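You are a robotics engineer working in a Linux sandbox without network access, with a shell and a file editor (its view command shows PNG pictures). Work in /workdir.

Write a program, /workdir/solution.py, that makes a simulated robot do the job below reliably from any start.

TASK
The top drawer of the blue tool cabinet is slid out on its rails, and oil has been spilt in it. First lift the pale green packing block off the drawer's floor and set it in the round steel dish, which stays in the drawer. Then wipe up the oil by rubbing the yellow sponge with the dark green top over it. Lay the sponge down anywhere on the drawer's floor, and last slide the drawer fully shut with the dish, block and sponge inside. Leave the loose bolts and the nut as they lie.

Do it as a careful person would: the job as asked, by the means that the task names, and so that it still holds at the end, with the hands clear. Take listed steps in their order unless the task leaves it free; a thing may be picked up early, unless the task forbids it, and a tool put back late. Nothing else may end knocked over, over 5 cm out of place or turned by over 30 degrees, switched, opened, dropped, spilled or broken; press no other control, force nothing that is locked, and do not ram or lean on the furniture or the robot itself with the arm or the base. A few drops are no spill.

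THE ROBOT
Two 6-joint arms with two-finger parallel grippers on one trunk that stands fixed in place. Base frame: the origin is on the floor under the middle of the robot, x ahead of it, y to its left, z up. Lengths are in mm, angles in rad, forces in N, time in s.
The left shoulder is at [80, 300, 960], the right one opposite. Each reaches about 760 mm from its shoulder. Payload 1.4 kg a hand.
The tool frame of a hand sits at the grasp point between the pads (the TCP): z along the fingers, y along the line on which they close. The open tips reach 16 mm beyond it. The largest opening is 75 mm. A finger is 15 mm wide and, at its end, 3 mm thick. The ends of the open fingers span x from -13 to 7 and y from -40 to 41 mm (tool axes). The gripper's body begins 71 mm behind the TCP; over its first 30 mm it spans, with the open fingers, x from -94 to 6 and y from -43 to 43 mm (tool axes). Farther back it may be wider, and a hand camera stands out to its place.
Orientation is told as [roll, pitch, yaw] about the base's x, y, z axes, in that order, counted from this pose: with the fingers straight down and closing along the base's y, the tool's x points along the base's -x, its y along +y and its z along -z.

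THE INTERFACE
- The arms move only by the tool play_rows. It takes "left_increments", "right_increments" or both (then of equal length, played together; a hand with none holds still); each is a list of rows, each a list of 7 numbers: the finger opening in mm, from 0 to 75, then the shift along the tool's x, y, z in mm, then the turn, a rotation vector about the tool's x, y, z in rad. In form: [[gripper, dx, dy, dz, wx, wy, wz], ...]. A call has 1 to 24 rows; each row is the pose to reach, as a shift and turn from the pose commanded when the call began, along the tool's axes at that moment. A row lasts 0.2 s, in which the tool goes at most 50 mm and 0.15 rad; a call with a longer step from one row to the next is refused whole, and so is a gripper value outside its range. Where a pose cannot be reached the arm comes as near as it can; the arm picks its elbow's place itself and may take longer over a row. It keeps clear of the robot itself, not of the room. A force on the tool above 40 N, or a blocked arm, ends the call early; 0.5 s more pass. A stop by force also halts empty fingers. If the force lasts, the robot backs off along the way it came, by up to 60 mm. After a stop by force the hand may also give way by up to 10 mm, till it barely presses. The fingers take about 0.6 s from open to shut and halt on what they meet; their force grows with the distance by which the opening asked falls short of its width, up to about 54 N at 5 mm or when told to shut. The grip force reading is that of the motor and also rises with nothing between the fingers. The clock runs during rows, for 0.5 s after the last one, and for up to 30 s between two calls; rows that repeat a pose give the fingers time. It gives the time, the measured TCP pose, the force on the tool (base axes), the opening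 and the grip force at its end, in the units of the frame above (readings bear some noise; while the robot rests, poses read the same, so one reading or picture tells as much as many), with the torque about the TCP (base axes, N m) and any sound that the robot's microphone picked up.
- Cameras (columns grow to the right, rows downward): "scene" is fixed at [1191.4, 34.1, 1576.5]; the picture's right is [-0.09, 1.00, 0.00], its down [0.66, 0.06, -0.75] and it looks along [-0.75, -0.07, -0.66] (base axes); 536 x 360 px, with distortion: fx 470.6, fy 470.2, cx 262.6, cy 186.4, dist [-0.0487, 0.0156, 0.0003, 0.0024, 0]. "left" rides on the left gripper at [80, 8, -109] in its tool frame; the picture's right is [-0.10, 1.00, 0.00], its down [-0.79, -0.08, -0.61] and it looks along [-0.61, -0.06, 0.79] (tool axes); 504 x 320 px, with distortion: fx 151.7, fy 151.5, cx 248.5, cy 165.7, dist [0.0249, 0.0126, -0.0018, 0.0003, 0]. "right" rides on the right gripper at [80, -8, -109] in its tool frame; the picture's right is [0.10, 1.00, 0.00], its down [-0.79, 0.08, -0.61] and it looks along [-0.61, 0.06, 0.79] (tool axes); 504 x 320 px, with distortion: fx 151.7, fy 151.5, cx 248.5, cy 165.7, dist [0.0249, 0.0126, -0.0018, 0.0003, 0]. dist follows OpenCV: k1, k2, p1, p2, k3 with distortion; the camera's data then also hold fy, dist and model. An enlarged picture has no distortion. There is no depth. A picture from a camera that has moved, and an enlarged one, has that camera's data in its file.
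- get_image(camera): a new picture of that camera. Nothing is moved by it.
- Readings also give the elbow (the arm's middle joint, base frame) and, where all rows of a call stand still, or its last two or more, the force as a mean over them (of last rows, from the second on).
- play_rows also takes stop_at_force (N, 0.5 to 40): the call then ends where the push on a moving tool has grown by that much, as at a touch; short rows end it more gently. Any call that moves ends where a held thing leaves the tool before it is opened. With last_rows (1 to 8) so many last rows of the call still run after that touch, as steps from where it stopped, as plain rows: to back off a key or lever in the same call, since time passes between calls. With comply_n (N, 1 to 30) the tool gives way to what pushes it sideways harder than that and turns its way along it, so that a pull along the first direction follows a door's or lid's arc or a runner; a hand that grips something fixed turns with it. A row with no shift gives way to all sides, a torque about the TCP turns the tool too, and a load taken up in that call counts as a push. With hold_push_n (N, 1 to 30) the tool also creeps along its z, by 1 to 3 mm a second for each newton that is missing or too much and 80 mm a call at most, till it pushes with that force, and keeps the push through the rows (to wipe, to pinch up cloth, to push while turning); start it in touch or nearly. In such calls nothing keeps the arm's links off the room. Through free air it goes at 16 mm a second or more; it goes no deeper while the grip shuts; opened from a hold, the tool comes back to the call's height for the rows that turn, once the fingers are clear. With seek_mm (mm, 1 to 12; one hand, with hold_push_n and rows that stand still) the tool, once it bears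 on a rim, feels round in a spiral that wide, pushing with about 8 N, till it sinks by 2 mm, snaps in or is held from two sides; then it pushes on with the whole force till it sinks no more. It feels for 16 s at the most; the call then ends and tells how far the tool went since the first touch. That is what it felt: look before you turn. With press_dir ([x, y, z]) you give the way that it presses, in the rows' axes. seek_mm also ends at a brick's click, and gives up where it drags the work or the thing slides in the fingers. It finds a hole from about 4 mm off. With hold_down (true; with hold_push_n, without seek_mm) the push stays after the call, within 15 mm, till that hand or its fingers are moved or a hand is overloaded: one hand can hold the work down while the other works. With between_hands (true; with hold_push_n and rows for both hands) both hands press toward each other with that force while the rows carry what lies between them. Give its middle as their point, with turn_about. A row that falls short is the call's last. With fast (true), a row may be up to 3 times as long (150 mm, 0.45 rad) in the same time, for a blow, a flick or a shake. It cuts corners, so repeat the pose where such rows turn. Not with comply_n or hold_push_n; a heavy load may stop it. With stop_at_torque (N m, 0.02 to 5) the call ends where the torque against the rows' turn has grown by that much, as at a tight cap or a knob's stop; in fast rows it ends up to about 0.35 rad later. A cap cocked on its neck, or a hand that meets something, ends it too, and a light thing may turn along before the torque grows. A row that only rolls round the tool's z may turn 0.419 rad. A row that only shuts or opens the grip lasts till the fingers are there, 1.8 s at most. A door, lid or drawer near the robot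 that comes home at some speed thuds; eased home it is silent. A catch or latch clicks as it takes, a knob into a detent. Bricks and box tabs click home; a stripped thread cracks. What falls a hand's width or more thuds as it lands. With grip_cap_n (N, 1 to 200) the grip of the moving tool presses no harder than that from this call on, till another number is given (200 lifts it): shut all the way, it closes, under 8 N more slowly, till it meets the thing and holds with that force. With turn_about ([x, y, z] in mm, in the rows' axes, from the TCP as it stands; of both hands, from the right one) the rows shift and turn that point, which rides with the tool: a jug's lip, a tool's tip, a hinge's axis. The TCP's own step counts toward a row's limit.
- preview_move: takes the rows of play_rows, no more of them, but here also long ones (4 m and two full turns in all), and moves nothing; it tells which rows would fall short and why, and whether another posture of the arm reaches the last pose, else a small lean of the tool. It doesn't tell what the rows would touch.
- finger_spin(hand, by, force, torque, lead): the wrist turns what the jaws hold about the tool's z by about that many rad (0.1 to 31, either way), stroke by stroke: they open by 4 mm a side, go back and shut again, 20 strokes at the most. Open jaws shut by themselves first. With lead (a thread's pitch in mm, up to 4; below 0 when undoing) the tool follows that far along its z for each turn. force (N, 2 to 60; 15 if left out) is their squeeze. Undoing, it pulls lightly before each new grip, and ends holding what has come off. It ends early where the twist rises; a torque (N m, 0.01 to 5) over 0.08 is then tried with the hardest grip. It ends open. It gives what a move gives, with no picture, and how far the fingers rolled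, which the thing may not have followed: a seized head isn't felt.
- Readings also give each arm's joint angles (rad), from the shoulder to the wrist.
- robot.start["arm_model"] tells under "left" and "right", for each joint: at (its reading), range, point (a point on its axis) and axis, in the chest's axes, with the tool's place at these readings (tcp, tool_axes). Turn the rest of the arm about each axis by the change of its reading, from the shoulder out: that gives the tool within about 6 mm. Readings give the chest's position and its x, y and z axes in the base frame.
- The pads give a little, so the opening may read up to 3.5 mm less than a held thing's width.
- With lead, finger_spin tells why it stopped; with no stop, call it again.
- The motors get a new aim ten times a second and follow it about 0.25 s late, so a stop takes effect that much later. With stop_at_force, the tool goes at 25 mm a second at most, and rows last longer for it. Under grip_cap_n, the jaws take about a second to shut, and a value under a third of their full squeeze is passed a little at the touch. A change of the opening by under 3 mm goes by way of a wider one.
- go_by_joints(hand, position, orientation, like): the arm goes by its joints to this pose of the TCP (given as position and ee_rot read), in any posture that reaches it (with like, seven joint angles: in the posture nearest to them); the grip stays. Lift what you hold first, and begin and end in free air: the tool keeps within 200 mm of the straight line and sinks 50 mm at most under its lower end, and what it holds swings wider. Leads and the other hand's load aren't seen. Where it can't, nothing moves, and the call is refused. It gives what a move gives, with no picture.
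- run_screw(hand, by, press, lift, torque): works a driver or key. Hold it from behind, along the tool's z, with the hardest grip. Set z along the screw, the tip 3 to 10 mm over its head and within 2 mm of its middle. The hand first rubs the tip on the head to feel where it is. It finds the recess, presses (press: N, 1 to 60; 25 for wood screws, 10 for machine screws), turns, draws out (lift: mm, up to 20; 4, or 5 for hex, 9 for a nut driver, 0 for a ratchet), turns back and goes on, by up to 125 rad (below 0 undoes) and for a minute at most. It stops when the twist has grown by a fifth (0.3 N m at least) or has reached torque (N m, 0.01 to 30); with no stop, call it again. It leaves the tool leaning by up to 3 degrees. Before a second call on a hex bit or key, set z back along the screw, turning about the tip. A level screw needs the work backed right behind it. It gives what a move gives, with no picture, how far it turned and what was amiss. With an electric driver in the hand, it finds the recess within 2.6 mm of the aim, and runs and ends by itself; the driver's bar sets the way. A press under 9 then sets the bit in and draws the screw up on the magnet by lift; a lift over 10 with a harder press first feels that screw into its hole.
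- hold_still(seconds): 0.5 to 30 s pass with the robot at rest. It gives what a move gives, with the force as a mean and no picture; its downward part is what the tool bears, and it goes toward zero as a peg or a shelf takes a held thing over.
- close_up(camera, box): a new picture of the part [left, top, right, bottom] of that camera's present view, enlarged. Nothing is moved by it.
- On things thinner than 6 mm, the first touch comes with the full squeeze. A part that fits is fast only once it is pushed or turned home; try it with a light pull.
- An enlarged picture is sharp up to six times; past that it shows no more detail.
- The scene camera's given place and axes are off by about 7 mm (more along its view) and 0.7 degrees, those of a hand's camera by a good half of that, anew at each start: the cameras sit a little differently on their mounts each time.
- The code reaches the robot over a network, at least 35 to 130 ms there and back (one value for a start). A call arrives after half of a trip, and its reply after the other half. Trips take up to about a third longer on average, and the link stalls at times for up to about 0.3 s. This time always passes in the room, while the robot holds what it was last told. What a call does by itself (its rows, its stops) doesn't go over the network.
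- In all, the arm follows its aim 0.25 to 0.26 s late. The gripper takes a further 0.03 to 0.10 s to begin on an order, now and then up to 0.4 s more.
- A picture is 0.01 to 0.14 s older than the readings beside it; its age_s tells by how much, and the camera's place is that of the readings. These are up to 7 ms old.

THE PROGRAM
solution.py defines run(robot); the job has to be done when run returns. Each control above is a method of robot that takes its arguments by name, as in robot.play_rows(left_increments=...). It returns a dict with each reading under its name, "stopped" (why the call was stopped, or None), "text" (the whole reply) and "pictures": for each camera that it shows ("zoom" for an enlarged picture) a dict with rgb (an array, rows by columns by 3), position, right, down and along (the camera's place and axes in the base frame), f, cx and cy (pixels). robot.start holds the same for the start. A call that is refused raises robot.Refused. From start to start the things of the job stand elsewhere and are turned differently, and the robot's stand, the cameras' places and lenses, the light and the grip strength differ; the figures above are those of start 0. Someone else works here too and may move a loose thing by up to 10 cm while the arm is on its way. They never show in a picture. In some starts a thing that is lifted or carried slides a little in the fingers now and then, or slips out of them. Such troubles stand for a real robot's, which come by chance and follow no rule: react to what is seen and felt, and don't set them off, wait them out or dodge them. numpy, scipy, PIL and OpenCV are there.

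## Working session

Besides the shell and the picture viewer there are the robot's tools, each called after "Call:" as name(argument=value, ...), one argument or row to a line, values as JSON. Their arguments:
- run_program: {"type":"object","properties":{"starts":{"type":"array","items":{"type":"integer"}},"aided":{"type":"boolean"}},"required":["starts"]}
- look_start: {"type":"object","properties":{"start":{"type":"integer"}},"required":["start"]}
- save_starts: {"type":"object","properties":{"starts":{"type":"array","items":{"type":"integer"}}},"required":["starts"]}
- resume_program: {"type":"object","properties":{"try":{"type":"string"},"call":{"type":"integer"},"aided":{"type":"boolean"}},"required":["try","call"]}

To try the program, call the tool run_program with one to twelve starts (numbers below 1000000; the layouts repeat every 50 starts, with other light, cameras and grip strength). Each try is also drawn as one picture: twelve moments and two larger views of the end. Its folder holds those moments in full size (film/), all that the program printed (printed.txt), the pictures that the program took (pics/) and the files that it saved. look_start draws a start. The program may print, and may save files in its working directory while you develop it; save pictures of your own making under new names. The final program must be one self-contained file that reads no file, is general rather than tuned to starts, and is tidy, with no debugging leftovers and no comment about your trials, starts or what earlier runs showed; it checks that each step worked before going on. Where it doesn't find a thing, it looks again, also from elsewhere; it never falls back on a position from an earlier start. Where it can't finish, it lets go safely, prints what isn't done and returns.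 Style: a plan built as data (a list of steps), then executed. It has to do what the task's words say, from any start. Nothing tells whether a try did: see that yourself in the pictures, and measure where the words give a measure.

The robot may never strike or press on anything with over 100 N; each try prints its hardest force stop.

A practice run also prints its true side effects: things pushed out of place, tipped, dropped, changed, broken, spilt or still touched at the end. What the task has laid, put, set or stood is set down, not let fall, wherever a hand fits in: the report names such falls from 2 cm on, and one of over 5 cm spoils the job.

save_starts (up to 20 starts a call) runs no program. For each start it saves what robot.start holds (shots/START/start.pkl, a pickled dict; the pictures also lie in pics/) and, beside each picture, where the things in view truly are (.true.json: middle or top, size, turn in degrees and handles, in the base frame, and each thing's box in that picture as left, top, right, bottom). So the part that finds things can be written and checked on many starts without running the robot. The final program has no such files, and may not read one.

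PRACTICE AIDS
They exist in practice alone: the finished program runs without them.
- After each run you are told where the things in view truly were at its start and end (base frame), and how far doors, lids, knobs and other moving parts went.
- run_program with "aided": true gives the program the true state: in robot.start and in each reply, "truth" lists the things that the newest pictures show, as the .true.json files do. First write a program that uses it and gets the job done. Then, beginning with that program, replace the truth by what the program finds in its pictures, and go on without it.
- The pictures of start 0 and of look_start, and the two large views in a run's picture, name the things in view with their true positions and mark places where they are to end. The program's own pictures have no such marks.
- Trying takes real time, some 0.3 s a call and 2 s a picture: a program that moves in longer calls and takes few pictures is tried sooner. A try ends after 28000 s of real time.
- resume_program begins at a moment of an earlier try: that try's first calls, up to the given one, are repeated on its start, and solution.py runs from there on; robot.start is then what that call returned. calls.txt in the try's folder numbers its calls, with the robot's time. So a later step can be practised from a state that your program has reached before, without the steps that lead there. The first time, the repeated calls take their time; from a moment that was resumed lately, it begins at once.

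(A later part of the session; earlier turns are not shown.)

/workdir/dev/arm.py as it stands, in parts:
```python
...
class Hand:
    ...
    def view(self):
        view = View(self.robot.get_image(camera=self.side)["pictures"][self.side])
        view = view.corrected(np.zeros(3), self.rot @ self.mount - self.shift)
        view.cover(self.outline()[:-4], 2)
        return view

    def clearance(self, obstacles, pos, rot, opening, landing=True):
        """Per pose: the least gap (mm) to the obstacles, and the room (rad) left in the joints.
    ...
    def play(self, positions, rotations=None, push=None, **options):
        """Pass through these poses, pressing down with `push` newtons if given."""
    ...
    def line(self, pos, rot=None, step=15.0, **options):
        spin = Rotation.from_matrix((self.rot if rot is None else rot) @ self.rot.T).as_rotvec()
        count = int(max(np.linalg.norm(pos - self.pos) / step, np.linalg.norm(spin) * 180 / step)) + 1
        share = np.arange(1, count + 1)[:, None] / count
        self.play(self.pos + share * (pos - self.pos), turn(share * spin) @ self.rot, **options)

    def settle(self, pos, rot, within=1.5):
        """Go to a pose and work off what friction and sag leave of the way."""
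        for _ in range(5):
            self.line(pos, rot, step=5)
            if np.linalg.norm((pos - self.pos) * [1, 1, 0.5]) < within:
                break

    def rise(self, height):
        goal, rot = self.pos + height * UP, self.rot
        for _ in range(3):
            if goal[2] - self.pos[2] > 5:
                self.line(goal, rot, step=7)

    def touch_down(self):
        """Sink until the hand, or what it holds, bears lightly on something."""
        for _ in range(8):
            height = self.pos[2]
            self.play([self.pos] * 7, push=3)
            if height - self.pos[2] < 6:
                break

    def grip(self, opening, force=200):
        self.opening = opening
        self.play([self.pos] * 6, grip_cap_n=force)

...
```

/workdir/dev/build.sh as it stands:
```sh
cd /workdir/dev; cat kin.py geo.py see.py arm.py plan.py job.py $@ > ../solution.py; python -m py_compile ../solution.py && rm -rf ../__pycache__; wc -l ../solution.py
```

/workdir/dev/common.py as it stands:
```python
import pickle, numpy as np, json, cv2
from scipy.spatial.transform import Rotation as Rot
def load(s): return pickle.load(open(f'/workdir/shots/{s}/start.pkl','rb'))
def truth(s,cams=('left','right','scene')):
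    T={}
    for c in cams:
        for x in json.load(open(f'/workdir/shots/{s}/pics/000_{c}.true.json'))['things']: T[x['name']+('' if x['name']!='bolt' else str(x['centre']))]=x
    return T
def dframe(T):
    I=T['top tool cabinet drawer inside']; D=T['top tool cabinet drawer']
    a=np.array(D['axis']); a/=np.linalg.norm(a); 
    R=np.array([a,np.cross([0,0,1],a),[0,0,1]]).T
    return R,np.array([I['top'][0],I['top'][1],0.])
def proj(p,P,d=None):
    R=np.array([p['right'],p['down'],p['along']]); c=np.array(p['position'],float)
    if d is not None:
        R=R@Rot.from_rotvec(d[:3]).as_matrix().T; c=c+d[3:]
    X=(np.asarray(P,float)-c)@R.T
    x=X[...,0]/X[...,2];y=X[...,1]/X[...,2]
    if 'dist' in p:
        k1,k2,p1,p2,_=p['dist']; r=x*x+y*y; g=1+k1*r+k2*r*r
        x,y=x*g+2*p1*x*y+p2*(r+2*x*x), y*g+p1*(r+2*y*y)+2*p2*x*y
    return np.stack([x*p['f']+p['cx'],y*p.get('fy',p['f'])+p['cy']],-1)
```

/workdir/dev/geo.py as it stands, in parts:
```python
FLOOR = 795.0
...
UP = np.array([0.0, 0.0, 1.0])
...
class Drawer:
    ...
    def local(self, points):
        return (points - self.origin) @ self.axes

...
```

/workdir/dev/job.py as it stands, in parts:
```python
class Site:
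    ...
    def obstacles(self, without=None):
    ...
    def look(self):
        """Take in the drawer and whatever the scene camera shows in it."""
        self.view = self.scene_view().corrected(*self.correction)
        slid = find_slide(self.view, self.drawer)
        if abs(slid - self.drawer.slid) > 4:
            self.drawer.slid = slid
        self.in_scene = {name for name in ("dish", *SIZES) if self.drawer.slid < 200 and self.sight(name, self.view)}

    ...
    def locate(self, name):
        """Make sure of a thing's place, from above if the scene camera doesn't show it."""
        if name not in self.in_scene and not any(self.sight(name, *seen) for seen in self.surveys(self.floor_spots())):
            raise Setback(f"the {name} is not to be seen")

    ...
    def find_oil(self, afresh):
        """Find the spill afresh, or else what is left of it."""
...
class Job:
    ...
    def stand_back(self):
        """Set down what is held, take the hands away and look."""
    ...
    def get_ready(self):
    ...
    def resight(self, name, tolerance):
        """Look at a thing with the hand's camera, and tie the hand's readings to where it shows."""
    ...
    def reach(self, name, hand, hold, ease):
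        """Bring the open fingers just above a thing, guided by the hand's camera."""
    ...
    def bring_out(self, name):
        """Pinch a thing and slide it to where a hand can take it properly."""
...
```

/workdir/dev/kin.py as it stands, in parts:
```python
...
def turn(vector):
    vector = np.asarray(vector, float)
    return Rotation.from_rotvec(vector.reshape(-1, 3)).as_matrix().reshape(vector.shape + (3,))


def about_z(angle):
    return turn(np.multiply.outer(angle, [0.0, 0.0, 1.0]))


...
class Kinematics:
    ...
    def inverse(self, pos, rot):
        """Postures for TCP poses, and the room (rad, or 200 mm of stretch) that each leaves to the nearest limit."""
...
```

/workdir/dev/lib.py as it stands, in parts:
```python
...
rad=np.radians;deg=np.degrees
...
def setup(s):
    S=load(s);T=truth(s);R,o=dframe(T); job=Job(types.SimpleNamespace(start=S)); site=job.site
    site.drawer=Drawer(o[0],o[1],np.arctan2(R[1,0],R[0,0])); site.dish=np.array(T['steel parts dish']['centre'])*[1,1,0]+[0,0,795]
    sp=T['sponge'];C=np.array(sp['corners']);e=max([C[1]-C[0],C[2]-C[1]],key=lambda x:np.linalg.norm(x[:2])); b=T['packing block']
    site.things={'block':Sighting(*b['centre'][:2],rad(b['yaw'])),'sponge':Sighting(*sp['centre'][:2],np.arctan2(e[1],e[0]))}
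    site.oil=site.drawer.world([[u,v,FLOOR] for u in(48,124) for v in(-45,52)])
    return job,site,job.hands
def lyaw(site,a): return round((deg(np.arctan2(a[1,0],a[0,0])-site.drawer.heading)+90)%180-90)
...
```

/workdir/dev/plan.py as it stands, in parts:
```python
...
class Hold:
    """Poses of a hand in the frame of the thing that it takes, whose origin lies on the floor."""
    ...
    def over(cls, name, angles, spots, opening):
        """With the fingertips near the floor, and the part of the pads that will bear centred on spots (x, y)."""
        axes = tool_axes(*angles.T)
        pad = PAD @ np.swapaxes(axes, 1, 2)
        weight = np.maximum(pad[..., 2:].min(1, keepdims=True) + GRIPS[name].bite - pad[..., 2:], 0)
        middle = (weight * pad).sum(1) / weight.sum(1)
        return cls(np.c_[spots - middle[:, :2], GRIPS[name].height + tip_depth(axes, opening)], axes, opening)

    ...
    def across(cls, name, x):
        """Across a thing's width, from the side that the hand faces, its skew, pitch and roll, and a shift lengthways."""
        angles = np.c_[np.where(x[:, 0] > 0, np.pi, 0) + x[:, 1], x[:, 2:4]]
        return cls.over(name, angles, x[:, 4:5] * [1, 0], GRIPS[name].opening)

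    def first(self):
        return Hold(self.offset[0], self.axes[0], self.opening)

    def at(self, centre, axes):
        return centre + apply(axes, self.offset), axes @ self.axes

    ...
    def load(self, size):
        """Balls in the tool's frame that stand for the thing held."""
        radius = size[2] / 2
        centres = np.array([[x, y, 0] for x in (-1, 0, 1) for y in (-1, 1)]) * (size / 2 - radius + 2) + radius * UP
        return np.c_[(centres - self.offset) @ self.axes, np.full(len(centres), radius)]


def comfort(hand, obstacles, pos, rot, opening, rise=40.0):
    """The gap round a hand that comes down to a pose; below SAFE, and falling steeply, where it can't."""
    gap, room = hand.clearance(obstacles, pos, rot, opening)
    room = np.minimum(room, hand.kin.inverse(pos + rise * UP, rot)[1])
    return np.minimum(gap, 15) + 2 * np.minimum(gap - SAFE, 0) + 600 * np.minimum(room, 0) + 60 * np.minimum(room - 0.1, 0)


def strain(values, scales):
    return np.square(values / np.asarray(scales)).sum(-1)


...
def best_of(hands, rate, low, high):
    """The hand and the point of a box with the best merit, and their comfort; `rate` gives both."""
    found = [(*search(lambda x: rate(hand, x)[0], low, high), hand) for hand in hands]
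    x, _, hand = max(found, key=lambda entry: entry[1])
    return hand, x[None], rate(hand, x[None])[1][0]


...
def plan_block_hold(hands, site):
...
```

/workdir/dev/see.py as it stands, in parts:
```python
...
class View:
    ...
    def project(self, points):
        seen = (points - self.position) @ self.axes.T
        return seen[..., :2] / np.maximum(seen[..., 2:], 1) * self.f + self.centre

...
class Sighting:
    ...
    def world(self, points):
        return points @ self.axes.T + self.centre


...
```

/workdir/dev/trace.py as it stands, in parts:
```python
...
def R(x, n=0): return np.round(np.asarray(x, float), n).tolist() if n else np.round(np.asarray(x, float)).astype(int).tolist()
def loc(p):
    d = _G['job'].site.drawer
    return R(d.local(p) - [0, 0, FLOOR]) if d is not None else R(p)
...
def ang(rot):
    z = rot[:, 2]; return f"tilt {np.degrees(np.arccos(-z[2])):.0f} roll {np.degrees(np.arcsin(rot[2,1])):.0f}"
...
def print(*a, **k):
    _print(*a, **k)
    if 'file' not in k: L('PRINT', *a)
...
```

View /workdir/runs/022_start27/film.png

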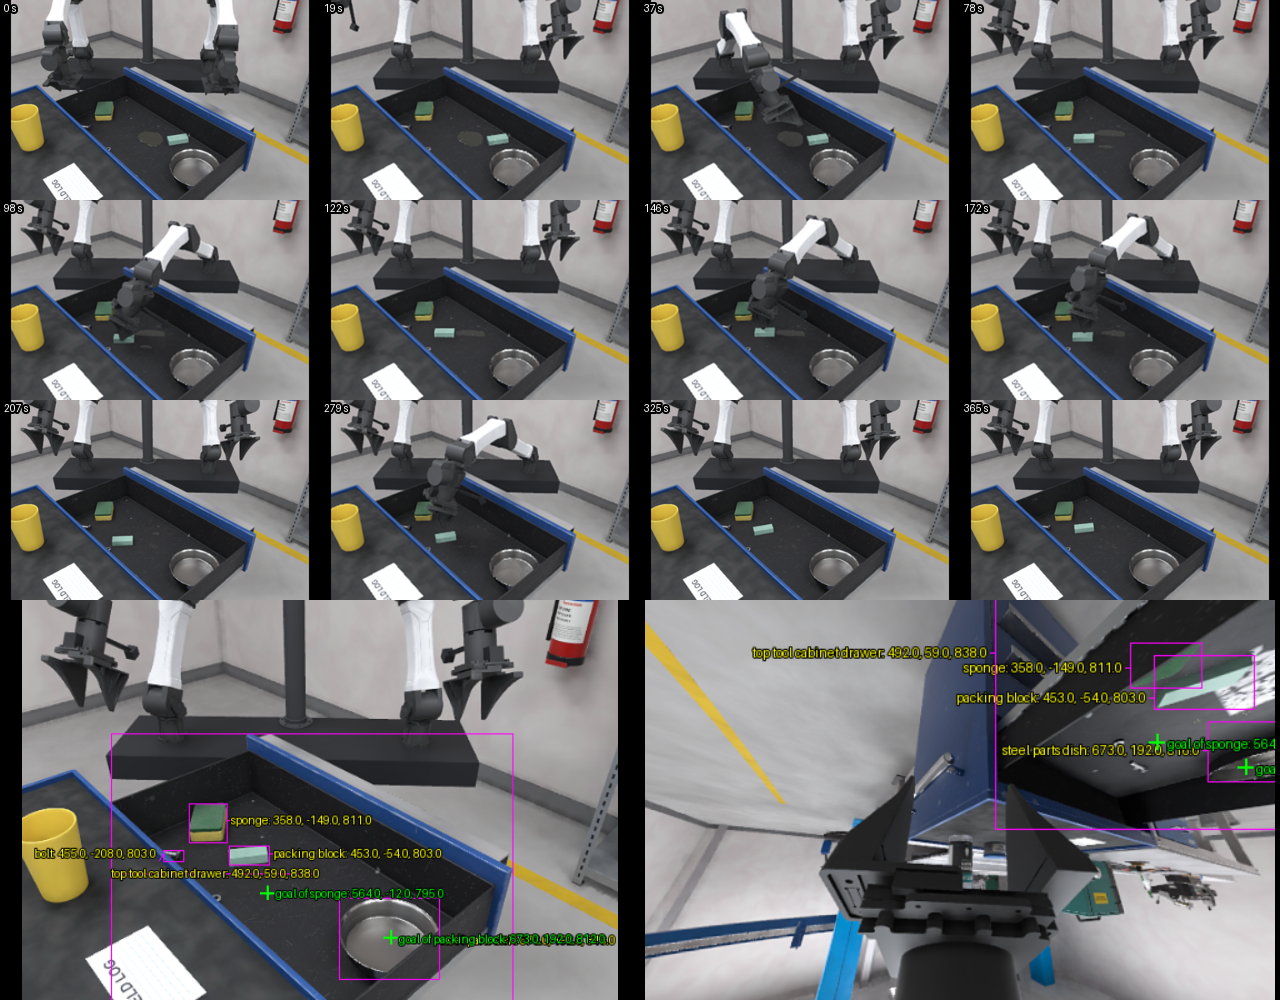

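```bash
cd /workdir/dev; cat e10.py; cat ed.py; head -50 ../runs/022_start27/calls.txt | cut -c1-110 | tail -14; ls ../runs/019_start21 ../runs/020_start33; grep -v "play\|view\|regist\|find" ../runs/020_start33/log.txt | cut -c1-140 | head -30
```

```text
def run(robot):
    job = Job(robot); job.get_ready(); site = job.site; site.look(); rad = np.radians
    def T():
        t = {t['name']: t for t in robot.get_image(camera=hand.side)['truth']}.get('packing block'); return t and (t['centre'][2] - 803, t['tilt'])
    hand = None; zs = []
    for rep in range(4):
        try:
            hand, hold, e = plan_block_hold(job.hands, site); pos, rot = job.reach('block', hand, hold, e); b = site.things['block']
            hand.line(pos + 6 * UP, rot, step=5); hand.touch_down(); hand.grip(0., 8); print('first', ang(rot), hand.width); hand.rise(22); print(hand.width)
            c = site.drawer.world([20, -85, FLOOR]); A = about_z(np.linspace(-3.14, 3.14, 90)) @ b.axes; ob = site.obstacles('block')
            hs = [[Hold.over(np.array([[yaw, np.radians(p), 0]]), np.zeros((1, 2)), 56., 1).first() for yaw in (0, np.pi) for p in (q, -q)] for q in (0, 30, 45)]
            sc = np.min([np.max([comfort(hand, ob, *h.at(c, A), 56.) for h in H], 0) for H in hs] + [comfort(hand, ob, *hold.at(c, A), 56.)], 0); A = A[sc.argmax()]; print('spot', sc.max())
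            p, r = hold.at(c, A); hand.go(ob, p + 20 * UP, r, margin=15); hand.line(p + 5 * UP, r, step=5); hand.touch_down(); hand.grip(56.); hand.park(site.obstacles()); site.look(); break
        except Setback as e: print(str(e)[:70]); hand.grip(56.); hand.park(site.obstacles()); site.look()
    for k, (pitch, roll, force, mode) in enumerate(TRIALS):
      for rep in range(3):
        try:
            b = site.things['block']; best = None
            for h in job.hands:
                for yaw in (0, np.pi):
                    for sp in (1, -1):
                        hold = Hold.over(np.array([[yaw, sp * rad(pitch), rad(roll)]]), np.zeros((1, 2)), 56., 1)
                        e = comfort(h, site.obstacles('block'), *hold.at(b.centre, b.axes), 56.)[0] + (3 if h is hand else 0)
                        if best is None or e > best[0]: best = (e, h, hold.first())
            e, h, hold = best
            if e < 2: print(k, 'infeasible', round(e)); break
            if hand is not None and h is not hand: hand.park(site.obstacles())
            hand = h; pos, rot = job.reach('block', h, hold, 10)
            h.line(pos + 6 * UP, rot, step=5); h.touch_down(); z0 = h.pos[2]; p0 = h.pos
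            h.opening = 0.
            if mode == 'push': h.play([h.pos] * 8, push=10, grip_cap_n=force)
            else: h.grip(0., force)
            w = [h.width]; msg = ''
            try:
                h.rise(22); w.append(h.width); t = T()
                if k in (0, 1): zs.append(robot.close_up(camera=h.side, box=[190, 110, 310, 200])['pictures']['zoom']['rgb'])
                p = h.pos; h.play(p + np.outer(np.sin(np.arange(1, 17) * np.pi / 4), [14, 14, 0])); w.append(h.width); msg = f'{t} {T()}'
                h.line(p0 + 4 * UP, step=5); h.touch_down()
            except Setback: msg = 'LOST'
            print(k, pitch, roll, force, mode, h.side, w, msg)
            h.grip(56.); h.rise(45)
            if msg == 'LOST': h.park(site.obstacles()); site.look()
            else:
                s = find_thing(h.view(), site.drawer, 'block', h.pos)
                if s: site.things['block'] = s
            break
        except Setback as e:
            print(k, str(e)[:60]); hand.grip(56.); hand.park(site.obstacles()); site.look()
    pickle.dump(zs, open('zs.pkl', 'wb')); pickle.dump(_views, open('views.pkl', 'wb'))
TRIALS = [(0, 0, 8, ''), (0, 0, 200, ''), (0, 0, 30, ''), (30, 0, 8, ''), (30, 0, 200, ''), (30, 0, 15, ''), (0, 10, 8, ''), (0, 10, 200, ''), (45, 0, 8, ''), (45, 0, 200, ''), (30, 0, 200, 'push'), (30, 0, 4, '')]
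def sub(f,*pairs):
    s=open(f'/workdir/dev/{f}.py').read()
    for a,b in zip(pairs[::2],pairs[1::2]):
        assert s.count(a)==1,(f,s.count(a),a); s=s.replace(a,b)
    open(f'/workdir/dev/{f}.py','w').write(s)
def between(f,a,b,new):
    s=open(f'/workdir/dev/{f}.py').read(); i=s.index(a); j=s.index(b,i+1) if b else len(s)
    open(f'/workdir/dev/{f}.py','w').write(s[:i]+new+s[j:])
37 72.3 s play_rows
38 73.5 s play_rows
39 78.3 s play_rows
40 78.5 s get_image
41 86.4 s play_rows
42 87.5 s play_rows
43 88.6 s play_rows
44 88.7 s get_image
45 90.1 s play_rows
46 91.3 s play_rows
47 91.5 s get_image
48 92.4 s play_rows
49 93.4 s play_rows
50 94.5 s play_rows
../runs/019_start21:
calls.txt
film
film.png
log.txt
pics
printed.txt
solution.py
views.pkl
zs.pkl

../runs/020_start33:
calls.txt
film
film.png
log.txt
pics
printed.txt
solution.py
views.pkl
zs.pkl
[11]  mount left [0.7, -2.9, 0.3]
[21]  mount right [-1.2, 8.2, -1.5]
[21]  slid 0.0
[21] plan_block_hold 0.9s left [7, -2, 24] tilt 20 roll -11 skew 1 56.0 ease 15.0
[44] PRINT first tilt 20 roll -11 36.3
[48] PRINT the left arm stopped: stopped in row 1 (left hand): the held thing lef
[58]  slid 0.0
[58] plan_block_hold 0.9s left [7, -3, 26] tilt 23 roll -15 skew 4 56.0 ease 13.0
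[79] PRINT first tilt 23 roll -15 35.9
[81] PRINT the left arm stopped: stopped in row 4 (left hand): the held thing lef
[91]  slid 0.0
[91] plan_block_hold 1.5s left [2, 3, 25] tilt 23 roll -15 skew 8 56.0 ease 4.6
[116] PRINT first tilt 23 roll -15 36.3
[117] PRINT the left arm stopped: stopped in row 4 (left hand): the held thing lef
[128]  slid 0.0
[128] plan_block_hold 1.3s left [18, -3, 24] tilt 50 roll -15 skew 13 56.0 ease 0.3
[128] PRINT no hand has room to take the block
[135]  slid 0.0
[135] PRINT 0 infeasible -78
[135] PRINT 1 infeasible -78
[135] PRINT 2 infeasible -78
[135] PRINT 3 infeasible -76
[135] PRINT 4 infeasible -76
[135] PRINT 5 infeasible -76
[135] PRINT 6 infeasible -45
[135] PRINT 7 infeasible -45
[135] PRINT 8 infeasible -77
[135] PRINT 9 infeasible -77
[135] PRINT 10 infeasible -76
[135] PRINT 11 infeasible -76
```

```bash
cd /workdir/runs; cat 019_start21/printed.txt 020_start21/printed.txt | cut -c1-130; python - <<'E'
import json,glob
T=json.load(open(glob.glob('/workdir/shots/27/**/*scene*.true.json',recursive=True)[0]))
T=T if isinstance(T,list) else T.get('things',T)
for t in T:
    if 'block' in t['name']: print(t)
E
```

```text
0 infeasible -80
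1 infeasible -80
2 infeasible -80
3 infeasible -44
4 infeasible -44
5 infeasible -44
6 infeasible -30
7 infeasible -30
8 infeasible -41
9 infeasible -41
10 infeasible -44
11 infeasible -44
first tilt 14 roll 6 38.4
38.4
spot -44.956158092833455
0 infeasible -43
1 infeasible -43
2 infeasible -43
3 30 0 8  left [39.2, 39.0, 39.0] (21.0, 0) (35.0, 2)
4 30 0 200  left [38.0, 38.0, 38.0] (22.0, 1) (34.0, 2)
5 30 0 15  left [38.8, 38.8, 38.8] (22.0, 0) (33.0, 2)
6 0 10 8  left [36.4] LOST
7 infeasible -6
8 the block is no longer where it was
8 45 0 8  left [39.0, 39.0, 39.0] (16.0, 2) (27.0, 1)
9 45 0 200  left [37.8, 37.8, 37.7] (20.0, 0) (35.0, 2)
10 30 0 200 push left [37.5, 37.5, 37.5] (13.0, 2) (26.0, 3)
11 30 0 4  left [39.0, 38.8] LOST
{'name': 'packing block', 'centre': [510.0, 146.0, 803.0], 'size': [72.0, 40.0, 16.0], 'yaw': -74.0, 'tilt': 0, 'foot_top_z': [795.0, 811.0], 'box': [280, 240, 320, 262]}
```

```bash
cd /workdir/dev; cat > g1.py <<'E'
from lib import *
job,site,H=setup(39); print(H[0].kin.limits.round(2).tolist(),H[0].kin.upper,H[0].kin.fore,H[0].kin.link,H[0].kin.tcp,H[0].kin.base,H[0].kin.offset)
for s in map(int,sys.argv[1:]):
    job,site,H=setup(s); b=site.things['block']; print('start',s,site.drawer.local(b.centre).round(),lyaw(site,b.axes))
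    P=np.arange(-60,61,10)
    for h in H:
        for side in(-1,1):
            best=[]
            x=np.c_[np.full(len(P),side),0*P,rad(P),0*P,0*P]; hold=Hold.across('block',x); pos,rot=hold.at(b.centre,b.axes)
            gap,room=h.clearance(site.obstacles('block'),pos,rot,54.); post=h.kin.inverse(pos,rot)[0]
            lim=np.minimum(post-h.kin.limits[:,0],h.kin.limits[:,1]-post).argmin(1)
            print(h.side[0],side,' '.join(f"{g:3.0f}/{'ok ' if r>0 else f'{l}:{-deg(r):.0f}':5s}" for g,r,l in zip(gap,room,lim)))
E
python g1.py 39 12 10 27 26
```

```text
[[-3.02, 2.58], [-1.54, 2.06], [0.03, 3.05], [-1.54, 1.54], [-1.54, 1.54], [-2.06, 2.06]] 263.9937499260161 252.2178819988781 73.93095006810621 [ 42.93071376   0.00794683 166.6174324 ] [ 60.  300.1 960.1] 20.000249998437518
start 39 [135. -64. 795.] -30
l -1 -44/ok    -38/ok    -23/ok    -20/ok    -30/ok    -34/3:1   -28/3:8   -11/3:14   10/3:21   16/3:28   -3/3:34  -22/3:40  -41/3:43 
l 1 -28/3:42   -0/3:33   13/3:25   -4/3:19  -20/3:12  -25/5:5   -27/5:2   -27/ok    -44/ok    -46/ok    -45/ok    -32/ok    -41/5:2  
r -1 -44/ok    -38/ok    -23/ok    -20/ok    -30/ok    -34/ok    -28/ok    -11/3:6    10/3:17   16/3:24   -3/3:32  -22/3:39  -41/3:44 
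r 1 -28/5:57   -0/5:55   13/5:52   -4/5:50  -20/5:48  -25/5:46  -27/5:44  -27/5:43  -44/5:43  -46/5:43  -45/5:44  -33/5:46  -41/5:50 
start 12 [145. -51. 795.] -32
l -1 -28/5:60   -0/5:59    2/5:58  -15/5:56  -21/5:55  -19/5:54  -30/5:53  -32/5:52  -45/5:52  -50/5:52  -40/5:52  -28/5:54  -41/5:56 
l 1 -44/ok    -38/ok    -24/ok    -20/ok    -30/ok    -34/ok    -28/ok    -14/ok      4/3:18   16/3:25   -3/3:32  -22/3:38  -41/3:45 
r -1 -28/3:44   -0/3:39    2/3:34  -15/3:30  -21/3:27  -19/3:24  -30/3:22  -32/3:21  -45/3:20  -50/3:20  -33/3:21  -22/3:22  -41/3:23 
r 1 -44/3:21  -38/3:20  -24/3:20  -20/3:21  -30/3:22  -34/3:24  -28/3:26  -14/3:29    4/3:32   16/3:36   -3/3:40  -22/3:44  -41/3:47 
start 10 [147. -80. 795.] 3
l -1 -28/5:56   -0/5:53   16/5:50   -4/5:48  -22/5:45  -28/5:43  -31/5:41  -43/5:39  -40/5:39  -41/5:39  -23/5:39  -24/5:42  -41/5:47 
l 1 -42/ok    -43/ok    -26/ok    -19/ok    -26/ok    -28/ok    -20/ok    -14/ok     -1/3:17   11/3:24   -3/3:31  -22/3:37  -41/3:44 
r -1 -38/3:73  -37/3:65  -29/5:56  -21/5:48  -22/5:39  -28/5:30  -31/5:22  -43/5:14  -40/5:12  -41/5:12  -23/5:14  -24/5:17  -41/5:24 
r 1 -42/ok    -43/ok    -26/2:4   -19/2:13  -26/2:21  -28/3:29  -20/3:38  -18/3:46  -21/3:54  -21/3:62  -22/3:69  -30/3:75  -45/3:78 
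start 27 [148. -74. 795.] -29
l -1 -44/ok    -37/ok    -26/ok    -24/ok    -27/ok    -34/ok    -22/ok    -14/3:3     1/3:12   16/3:18   -3/3:25  -22/3:31  -41/3:38 
l 1 -28/3:43   -0/3:35    0/3:27  -17/3:20  -24/5:13  -24/5:9   -24/5:5   -37/5:2   -41/5:0   -50/ok    -33/ok    -24/ok    -41/5:5  
r -1 -45/3:69  -43/3:62  -31/3:55  -24/3:48  -27/3:41  -34/3:35  -22/5:29  -14/5:24    1/5:19   16/5:15   -3/5:12  -22/5:10  -41/5:7  
r 1 -28/2:8    -0/2:13    0/2:18  -17/2:23  -24/2:29  -24/3:35  -24/3:40  -37/3:47  -41/3:53  -50/3:59  -61/3:65  -45/3:71  -46/3:74 
start 26 [157. -71. 795.] 36
l -1 -44/ok    -41/ok    -26/ok    -23/ok    -26/ok    -34/ok    -20/3:7   -14/3:17   -3/3:27  -14/3:37  -20/3:45  -36/3:52  -49/3:55 
l 1 -35/5:57  -23/5:55  -11/5:53  -20/5:50  -22/5:48  -28/5:47  -27/5:45  -41/5:44  -38/5:44  -50/5:44  -33/5:45  -23/5:47  -41/5:51 
r -1 -44/ok    -41/ok    -26/ok    -23/2:4   -26/2:12  -34/3:20  -20/3:28  -14/3:36   -3/3:43  -14/3:51  -17/3:58  -22/3:64  -41/3:67 
r 1 -28/3:61   -8/3:54  -11/3:45  -20/5:37  -22/5:28  -28/5:20  -27/5:13  -41/5:9   -38/5:8   -50/5:8   -33/5:9   -23/5:12  -41/5:19 
```

```bash
cd /workdir/runs; f(){ echo "== $1"; grep -v "   play\| view \|register\| slid\|find dish\|mount" 022_start$1/log.txt | awk '{k=$0; sub(/^\[[0-9]*\]/,"",k); if(!(k in s)){s[k]=1; print}}' | cut -c1-130 | grep -v "$3" | head -$2; }; f 4 26 "block"; f 35 40 "find sponge\|oil"; grep "play" 022_start39/log.txt | awk -F'[][]' '{t=$2+0; if((t>=183&&t<=197)) print}' | cut -c1-120
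```

```text
== 4
[24]  find sponge ([71, 114, 0], 78, -0.0)
[24]  find sponge ([71, 114, 0], 79, -0.0)
[76]  oil 1831 ([45, -68], [141, 42]) [[-78, -104, 32], [-64, 42, 10], [-64, 206, 29]]
[76] plan_sponge_hold 4.7s right [12, 2, 27] tilt 49 roll 8 skew 5 75.0 ease -140.6
[76] plan_pinch 2.5s right [39, 20, 23] tilt 46 roll -1 skew 42 75.0 ease 15.0
[76] plan_lay 5.5s [-5, -41, 23] tilt 46 roll -1 ease 6.6
[98]  find sponge ([58, 122, 0], 81, 8.0)
[101]  find sponge ([66, 121, 0], 80, 3.9)
[104]  find sponge ([73, 115, 0], 81, -0.9)
[107]  find sponge ([68, 115, 0], 81, 1.4)
[112]  find sponge ([70, 113, 0], 82, -0.3)
[145]  find sponge None
[145] plan_survey 0.4s [68, -46, 101] tilt 28 roll -22 ease 45.0
[164]  find sponge ([-14, -18, 0], -76, -0.9)
[164] plan_sponge_hold 4.6s left [25, 1, 27] tilt 49 roll 8 skew 3 75.0 ease -29.9
[164]  oil 2304 ([45, -76], [153, 54]) [[-78, -104, 32], [-65, 42, 9], [-64, 206, 29]]
[164] plan_pinch 2.4s left [6, 0, 25] tilt 47 roll 4 skew 5 75.0 ease 12.2
[164] plan_lay 5.9s [32, -128, 25] tilt 47 roll 4 ease -1.0
[164] PRINT Trying to wipe up the oil and lay the sponge down: there is no better place for the sponge
[164] plan_survey 0.6s [68, -46, 101] tilt 28 roll -22 ease 45.0
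[197]  find sponge ([-17, -19, 0], -77, 0.3)
[197]  oil 2319 ([45, -78], [153, 52]) [[-79, -104, 32], [-65, 42, 9], [-64, 206, 29]]
[197] plan_sponge_hold 5.1s left [25, 0, 27] tilt 49 roll 7 skew 5 75.0 ease -63.6
[197] plan_pinch 2.8s left [5, 0, 26] tilt 48 roll 6 skew 4 75.0 ease 13.0
[197] plan_lay 6.1s [31, -129, 26] tilt 48 roll 6 ease -0.5
[230]  find sponge ([-15, -19, 0], -77, -0.3)
== 35
[25]  find block ([147, -49, 0], 24, -0.0)
[25]  find block ([146, -49, 0], 25, -0.0)
[25] plan_block_hold 1.3s left [-4, 0, 18] tilt 35 roll -0 skew 1 54.0 ease -57.8
[25] plan_pinch 1.7s right [18, -7, 28] tilt 36 roll 15 skew 44 75.0 ease 13.5
[25] plan_lay 3.8s [-5, 26, 28] tilt 36 roll 15 ease 15.0
[41]  find block ([142, -65, 0], 25, -1.6)
[47]  find block ([144, -47, 0], 26, -2.2)
[48]  find block ([145, -48, 0], 25, -0.2)
[60] PRINT Trying to set the packing block in the dish: the fingers missed the block
[72]  find block ([159, -31, 0], 11, -0.0)
[72] plan_block_hold 2.1s left [-5, 0, 19] tilt 32 roll -1 skew 8 54.0 ease -61.2
[72] plan_pinch 2.7s right [7, 5, 30] tilt 35 roll 15 skew 36 75.0 ease 5.8
[72] plan_lay 5.1s [24, 63, 30] tilt 35 roll 15 ease 8.0
[89]  find block ([161, -31, 0], 14, 1.9)
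[94]  find block ([161, -31, 0], 14, 3.2)
[122]  find block ([28, 53, 0], -34, -0.0)
[122] plan_block_hold 1.7s right [1, 2, 18] tilt 44 roll -1 skew 10 54.0 ease -14.0
[122] plan_pinch 2.2s right [3, 2, 24] tilt 20 roll 7 skew 13 75.0 ease 15.0
[122] plan_lay 4.3s [18, 210, 24] tilt 20 roll 7 ease 13.2
[137]  find block ([27, 53, 0], -31, -0.6)
[139]  find block None
[139] PRINT Trying to set the packing block in the dish: the hand's camera doesn't show the block
[147]  find block ([28, 53, 0], -33, -0.0)
[147] plan_block_hold 1.6s right [-5, 2, 18] tilt 44 roll -1 skew 10 54.0 ease -23.0
[147] plan_pinch 2.3s right [3, 4, 23] tilt 12 roll 12 skew 5 58.0 ease 15.0
[147] plan_lay 4.2s [18, 189, 23] tilt 12 roll 12 ease 15.0
[161]  find block ([30, 54, 0], -32, -5.6)
[166]  find block ([27, 54, 0], -31, 0.8)
[194]  find block ([21, 184, 0], 19, -0.0)
[194] plan_block_hold 2.1s right [-7, 0, 18] tilt 35 roll 1 skew 2 54.0 ease 2.7
[194] plan_pinch 2.9s right [-2, 0, 17] tilt 0 roll -0 skew 0 75.0 ease 15.0
[194] plan_lay 5.6s [48, 69, 17] tilt 0 roll -0 ease 10.9
[210]  find block ([15, 181, 0], 19, 8.3)
[216]  find block ([17, 185, 0], 20, 2.3)
[219]  find block ([23, 184, 0], 20, -0.5)
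[251]  find block ([41, 61, 0], -57, -0.0)
[251] plan_block_hold 1.8s right [-7, 0, 18] tilt 37 roll 0 skew 0 54.0 ease -0.0
[251] plan_pinch 2.2s right [-3, 2, 20] tilt 27 roll -3 skew 3 58.0 ease 15.0
[251] plan_lay 4.3s [-60, 124, 20] tilt 27 roll -3 ease 15.0
[265]  find block ([49, 57, 0], -56, -0.1)
[183]    play r 1   [125, 177, 79] err [1, 0, 0] w 75.0 F [8, 4, 1] 
[185]    play r 7   [125, 177, 49] err [1, 0, 3] w 75.0 F [4, 2, 0] 
[186]    play r 3   [123, 178, 49] err [-1, 1, 11] w 75.0 F [-4, -2, 1] 
[187]    play r 3   [122, 176, 41] err [-2, -1, 2] w 75.0 F [-10, -5, 2] 
[188]    play r 1   [125, 177, 34] err [1, 0, -4] w 75.0 F [-8, -4, -1] 
[189]    play r 1   [125, 177, 31] err [1, 0, -7] w 75.0 F [6, 2, 0] 
[190]    play r 2   [126, 178, 32] err [2, 0, -6] w 75.0 F [10, 5, -1] 
[196]    play r 6  {'grip_cap_n': 5} [126, 177, 35] err [0, 0, 3] w 0.0 F [-2, -1, -1] 
```

View /workdir/runs/022_start4/film.png

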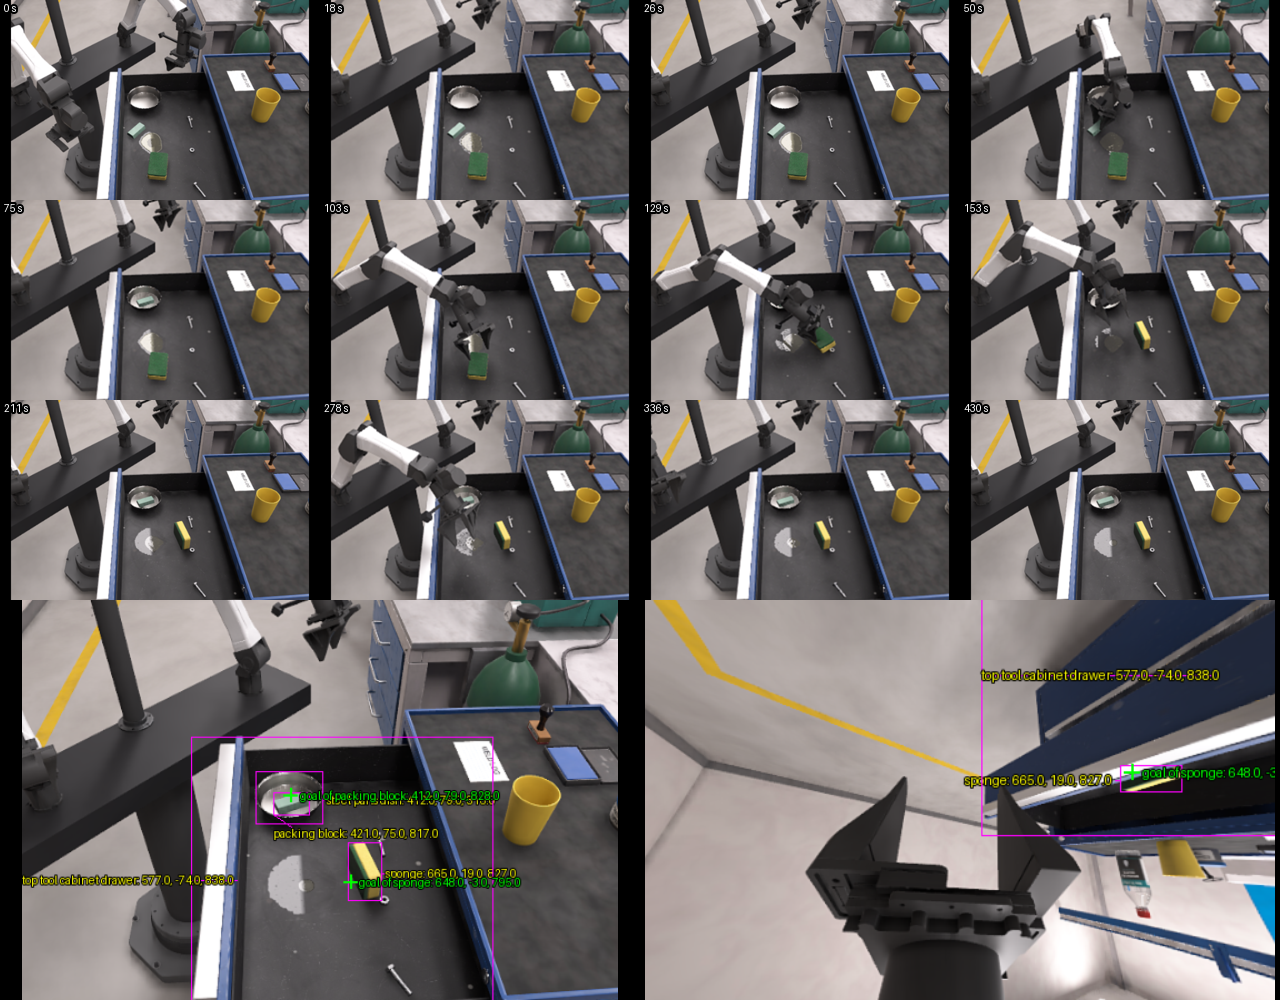

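```bash
cd /workdir/dev; grep -h "grip_cap_n': 10" ../runs/02[12]_*/log.txt | cut -c1-100 | head -5; cat > e11.py <<'E'

def run(robot):
    job = Job(robot); job.get_ready(); site = job.site; site.look(); d = site.drawer; zs = []
    def T():
        t = {t['name']: t for t in robot.get_image(camera='scene')['truth']}['sponge']; C = np.array(t['corners']); e = max([C[1]-C[0], C[2]-C[1]], key=lambda x: np.linalg.norm(x[:2]))
        return loc(np.array(t['centre'])), round((np.degrees(np.arctan2(e[1], e[0]) - d.heading) + 90) % 180 - 90)
    def zoom():
        c = site.view.project(job.hand.pos); c = np.clip(c, [45, 35], [490, 320])
        zs.append(cv2.resize(robot.close_up(camera='scene', box=[int(c[0]-45), int(c[1]-35), int(c[0]+45), int(c[1]+35)])['pictures']['zoom']['rgb'], (270, 210)))
    print(T())
    for opening, push, goal, turn_by in TRIALS:
      try:
        site.locate('sponge'); s = site.things['sponge']; goal = d.world([*goal, FLOOR]); A2 = about_z(turn_by) @ s.axes
        def holds(x):
            h = Hold.over('sponge', x[:, :3], x[:, 3:5], opening); h.offset[:, 2] += 16; return h
        def rate(hand, x):
            h = holds(x); ob = site.obstacles('sponge')
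            e = np.minimum(comfort(hand, ob, *h.at(s.centre, s.axes), opening), comfort(hand, ob, *h.at(goal, A2), opening))
            return e - strain(x[:, 1:], [0.5, 0.3 if opening < 5 else 0.1, 8, 4]), e
        span = np.array([np.pi, 1.0, 0.7, 20, 10]); hand, x, e = best_of(job.hands, rate, -span, span); hold = holds(x).first()
        pos, rot = job.reach('sponge', hand, hold, e); ob = site.obstacles('sponge')
        hand.line(pos + 14 * UP, rot, step=5); hand.touch_down(); z0 = hand.pos[2] - pos[2] + 22
        if push > 3: hand.play([hand.pos] * 8, push=push)
        z1 = hand.pos[2] - pos[2] + 22; p0 = hand.pos; p, r = hold.at(goal, A2); p[2] = hand.pos[2] - (2 if push > 3 else 5)
        hand.line((p + hand.pos) / 2, turn(Rotation.from_matrix(r @ rot.T).as_rotvec() / 2) @ rot, step=5); zoom(); hand.line(p, r, step=5); zoom(); z2 = hand.pos[2] - pos[2] + 22
        moved = R((hand.pos - p0) @ d.axes); job.stand_back()
        print(opening, push, hand.side[0], ang(rot), 'spot', R(x[0, 3:]), 'e', round(e), 'tip z', R([z0, z1, z2]), 'goal', loc(goal)[:2], turn_by, '->', T())
      except Setback as e: print(str(e)[:60]); job.stand_back(); print(T())
    zs += [zs[0] * 0] * (-len(zs) % 4); cv2.imwrite('z.png', np.vstack([np.hstack(zs[i:i + 4]) for i in range(0, len(zs), 4)])[..., ::-1])
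TRIALS = [(0., 3, (50, 150), 0), (0., 6, (110, 120), 0), (30., 3, (40, 130), 0.6), (30., 6, (100, 130), 0.6), (0., 3, (40, 120), -0.6), (0., 10, (100, 120), -0.6)]
E
sh build.sh trace.py e11.py
```

```text
[196]    play l 6  {'grip_cap_n': 10} [16, 18, 28] err [-1, 2, 2] w 37.3 F [3, -2, 2] 
[200]    play l 6  {'grip_cap_n': 10} [2, 35, 28] err [-1, 1, 1] w 38.2 F [-4, 2, 2] 
[184]    play r 6  {'grip_cap_n': 10} [6, 37, 27] err [-1, 2, 2] w 41.0 F [-6, -2, 0] 
[228]    play r 6  {'grip_cap_n': 10} [2, 43, 27] err [-3, 1, 3] w 39.8 F [-1, -1, 2] 
[203]    play l 6  {'grip_cap_n': 10} [17, 15, 22] err [-1, 1, -1] w 45.5 F [-2, 1, 1] 
1379 ../solution.py
```

Call:
run_program(
  starts=[40,4],
  aided=true,
)

```text
start 40: the program ran to its end; ended at 242 s after 140 calls; force stops 0; side effects: none; picture: runs/023_start40/film.png
truly, at the start (base frame, mm): packing block middle [441.0, -40.0, 803.0], turned -133.0 degrees; steel parts dish middle [422.0, 111.0, 816.0], turned -136.0 degrees; sponge middle [648.0, -257.0, 811.0]; top tool cabinet drawer inside top [577.0, -3.0, 795.0], turned -45.0 degrees; top tool cabinet drawer middle [506.0, -74.0, 838.0], slid to 375.0 (shut 0.0, open 375.0); bolt middle [568.0, 115.0, 803.0], turned -41.0 degrees; index card middle [658.0, 304.0, 961.0], turned -45.0 degrees
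truly, at the end (base frame, mm): packing block middle [441.0, -40.0, 803.0], turned -133.0 degrees; steel parts dish middle [422.0, 111.0, 816.0], turned -136.0 degrees; sponge middle [572.0, -168.0, 811.0]; top tool cabinet drawer inside top [577.0, -3.0, 795.0], turned -45.0 degrees; top tool cabinet drawer middle [506.0, -74.0, 838.0], slid to 374.9 (shut 0.0, open 375.0); index card middle [658.0, 304.0, 961.0], turned -45.0 degrees; bolt middle [568.0, 115.0, 803.0], turned -41.0 degrees; rubber stamp middle [707.0, 467.0, 997.0], turned -45.0 degrees
truly, parts that move: top tool cabinet drawer slides from 0 (shut) to 375 (open) mm: 375 at the start, 374.8 to 375 on the way, 374.9 at the end
([133, 222, 16], -1)
the hand's camera doesn't show the sponge
([133, 222, 16], -1)
0.0 6 r tilt 36 roll -14 spot [2, 0] e 15 tip z [19, 17, 15] goal [110, 120] 0 -> ([125, 97, 16], 4)
30.0 3 r tilt 41 roll 1 spot [0, 0] e 15 tip z [25, 25, 26] goal [40, 130] 0.6 -> ([38, 123, 16], 40)
30.0 6 r tilt 36 roll -23 spot [8, -1] e 7 tip z [22, 18, 19] goal [100, 130] 0.6 -> ([113, 116, 16], 62)
0.0 3 r tilt 25 roll 24 spot [6, -1] e 5 tip z [26, 26, 23] goal [40, 120] -0.6 -> ([45, 109, 16], 31)
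0.0 10 r tilt 39 roll 3 spot [0, 0] e 15 tip z [24, 17, 17] goal [100, 120] -0.6 -> ([124, 105, 16], 5)

start 4: the program ran to its end; ended at 140 s after 84 calls; force stops 0; side effects: none; picture: runs/023_start4/film.png
truly, at the start (base frame, mm): packing block middle [501.0, -64.0, 803.0], turned 92.0 degrees; steel parts dish middle [412.0, 79.0, 816.0], turned -145.0 degrees; sponge middle [680.0, -136.0, 811.0]; top tool cabinet drawer inside top [648.0, -3.0, 795.0], turned -45.0 degrees; top tool cabinet drawer middle [577.0, -74.0, 838.0], slid to 375.0 (shut 0.0, open 375.0); bolt middle [638.0, 115.0, 803.0], turned -41.0 degrees; index card middle [728.0, 304.0, 961.0], turned -45.0 degrees; rubber stamp middle [778.0, 467.0, 997.0], turned -45.0 degrees; nut middle [727.0, 7.0, 799.0], turned -25.0 degrees
truly, at the end (base frame, mm): packing block middle [501.0, -64.0, 803.0], turned 92.0 degrees; steel parts dish middle [412.0, 79.0, 816.0], turned -145.0 degrees; sponge middle [649.0, -164.0, 811.0]; top tool cabinet drawer inside top [648.0, -3.0, 795.0], turned -45.0 degrees; top tool cabinet drawer middle [577.0, -74.0, 838.0], slid to 374.8 (shut 0.0, open 375.0)
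truly, parts that move: top tool cabinet drawer slides from 0 (shut) to 375 (open) mm: 375 at the start, 374.7 to 375 on the way, 374.8 at the end
([66, 113, 16], 81)
0.0 3 r tilt 43 roll -33 spot [4, 0] e 12 tip z [31, 31, 30] goal [50, 150] 0 -> ([55, 147, 16], 77)
no hand has room to take the sponge
([55, 147, 16], 77)
30.0 3 r tilt 55 roll 15 spot [1, 0] e 9 tip z [24, 24, 19] goal [40, 130] 0.6 -> ([44, 136, 16], 86)
no hand has room to take the sponge
([44, 136, 16], 86)
no hand has room to take the sponge
([44, 136, 16], 86)
0.0 10 r tilt 55 roll 21 spot [5, 1] e 13 tip z [24, 19, 21] goal [100, 120] -0.6 -> ([107, 111, 16], 63)
```

```bash
cd /workdir/dev; cat > e12.py <<'E'

def run(robot):
    job = Job(robot); job.get_ready(); site = job.site; site.look(); d = site.drawer; rad = np.radians
    def T():
        t = {t['name']: t for t in robot.get_image(camera='scene')['truth']}.get('packing block')
        return t and (loc(np.array(t['centre'])), round((t['yaw'] - np.degrees(d.heading) + 90) % 180 - 90), t['tilt'])
    def press(name, opening, push, goal, turn_by, more=()):
        site.locate(name); s = site.things[name]; goal = d.world([*goal, FLOOR]); A2 = about_z(turn_by) @ s.axes
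        def holds(x):
            h = Hold.over('sponge', x[:, :3], x[:, 3:5], opening); h.offset[:, 2] += 16 if name == 'sponge' else 10; return h
        def rate(hand, x):
            h = holds(x); ob = site.obstacles(name)
            e = np.min([comfort(hand, ob, *h.at(c, A), opening) for c, A in [(s.centre, s.axes), (goal, A2)] + [(d.world([*m, FLOOR]), A2) for m in more]], 0)
            return e - strain(x[:, 1:], [0.5, 0.3 if opening < 5 else 0.1, 8, 4]), e
        span = np.array([np.pi, 1.0, 0.7, 18, 6]); hand, x, e = best_of(job.hands, rate, -span, span); hold = holds(x).first()
        pos, rot = job.reach(name, hand, hold, e)
        hand.line(pos + (14 if name == 'sponge' else 5) * UP, rot, step=5); hand.touch_down()
        if push > 3: hand.play([hand.pos] * 8, push=push)
        p0 = hand.pos; p, r = hold.at(goal, A2); p[2] = z = hand.pos[2] - (2 if push > 3 else 5)
        hand.line(p, r, step=5); zz = []
        for m in more:
            p, r = hold.at(d.world([*m, FLOOR]), A2); p[2] = z; hand.line(p, r, step=7); zz.append(round(hand.pos[2] - z))
        moved = R((hand.pos - p0) @ d.axes); job.stand_back()
        print(name, opening, push, hand.side[0], ang(rot), 'spot', R(x[0, 3:]), 'e', round(e), 'hand moved', moved, turn_by, zz, '->', T() if name == 'block' else site.things[name].centre is not None and loc(site.things[name].centre))
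    print(T())
    for a in [(0., 3, (100, -90), 0), (0., 8, (60, -85), 0), (20., 5, (15, -75), 0.5)]:
        try: press('block', *a)
        except Setback as e: print(str(e)[:60]); job.stand_back()
    try:
        site.find_oil(True); print('oil', len(site.oil))
        if plan_block_hold(job.hands, site)[2] < 5: job.bring_out('block'); job.stand_back(); site.locate('block'); print(T())
        hand, hold, e = plan_block_hold(job.hands, site); pos, rot = job.reach('block', hand, hold, e); print(hand.side, ang(rot)); ax = np.cross(rot[:, 1], UP); out = []
        for roll in (0, 4, -4, 8, -8, 2, -2):
            r = turn(rad(roll) * ax) @ rot; hand.opening = 50.
            hand.line(pos + 9 * UP, r, step=5); hand.settle(pos + 5 * UP, r, 2); hand.touch_down(); hand.grip(0., 20); w = hand.width; rr = np.degrees(np.arcsin(hand.rot[2, 1])); p0 = hand.pos
            try: hand.rise(14); hand.play([hand.pos] * 10); w2 = hand.width; hand.line(p0 + 3 * UP, step=5); hand.touch_down()
            except Setback: w2 = 'LOST'
            hand.grip(50.); out.append((roll, round(rr, 1), w, w2))
            hand.rise(25); job.resight('block', 40); pos, rot = hold.at(site.things['block'].centre, site.things['block'].axes)
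        print(out)
    except Setback as e: print(str(e)[:60], out)
    job.stand_back()
    try:
        press('sponge', 30., 5, (60, 110), 0); site.find_oil(True); print('oil', len(site.oil))
        press('sponge', 30., 5, (65, 50), 0, [(65, -20), (105, -20), (105, 50), (65, 50), (65, -20), (105, -20), (105, 130)]); site.find_oil(False); print('oil', len(site.oil))
    except Setback as e: print(str(e)[:60])
E
sh build.sh trace.py e12.py
```

```text
1395 ../solution.py
```

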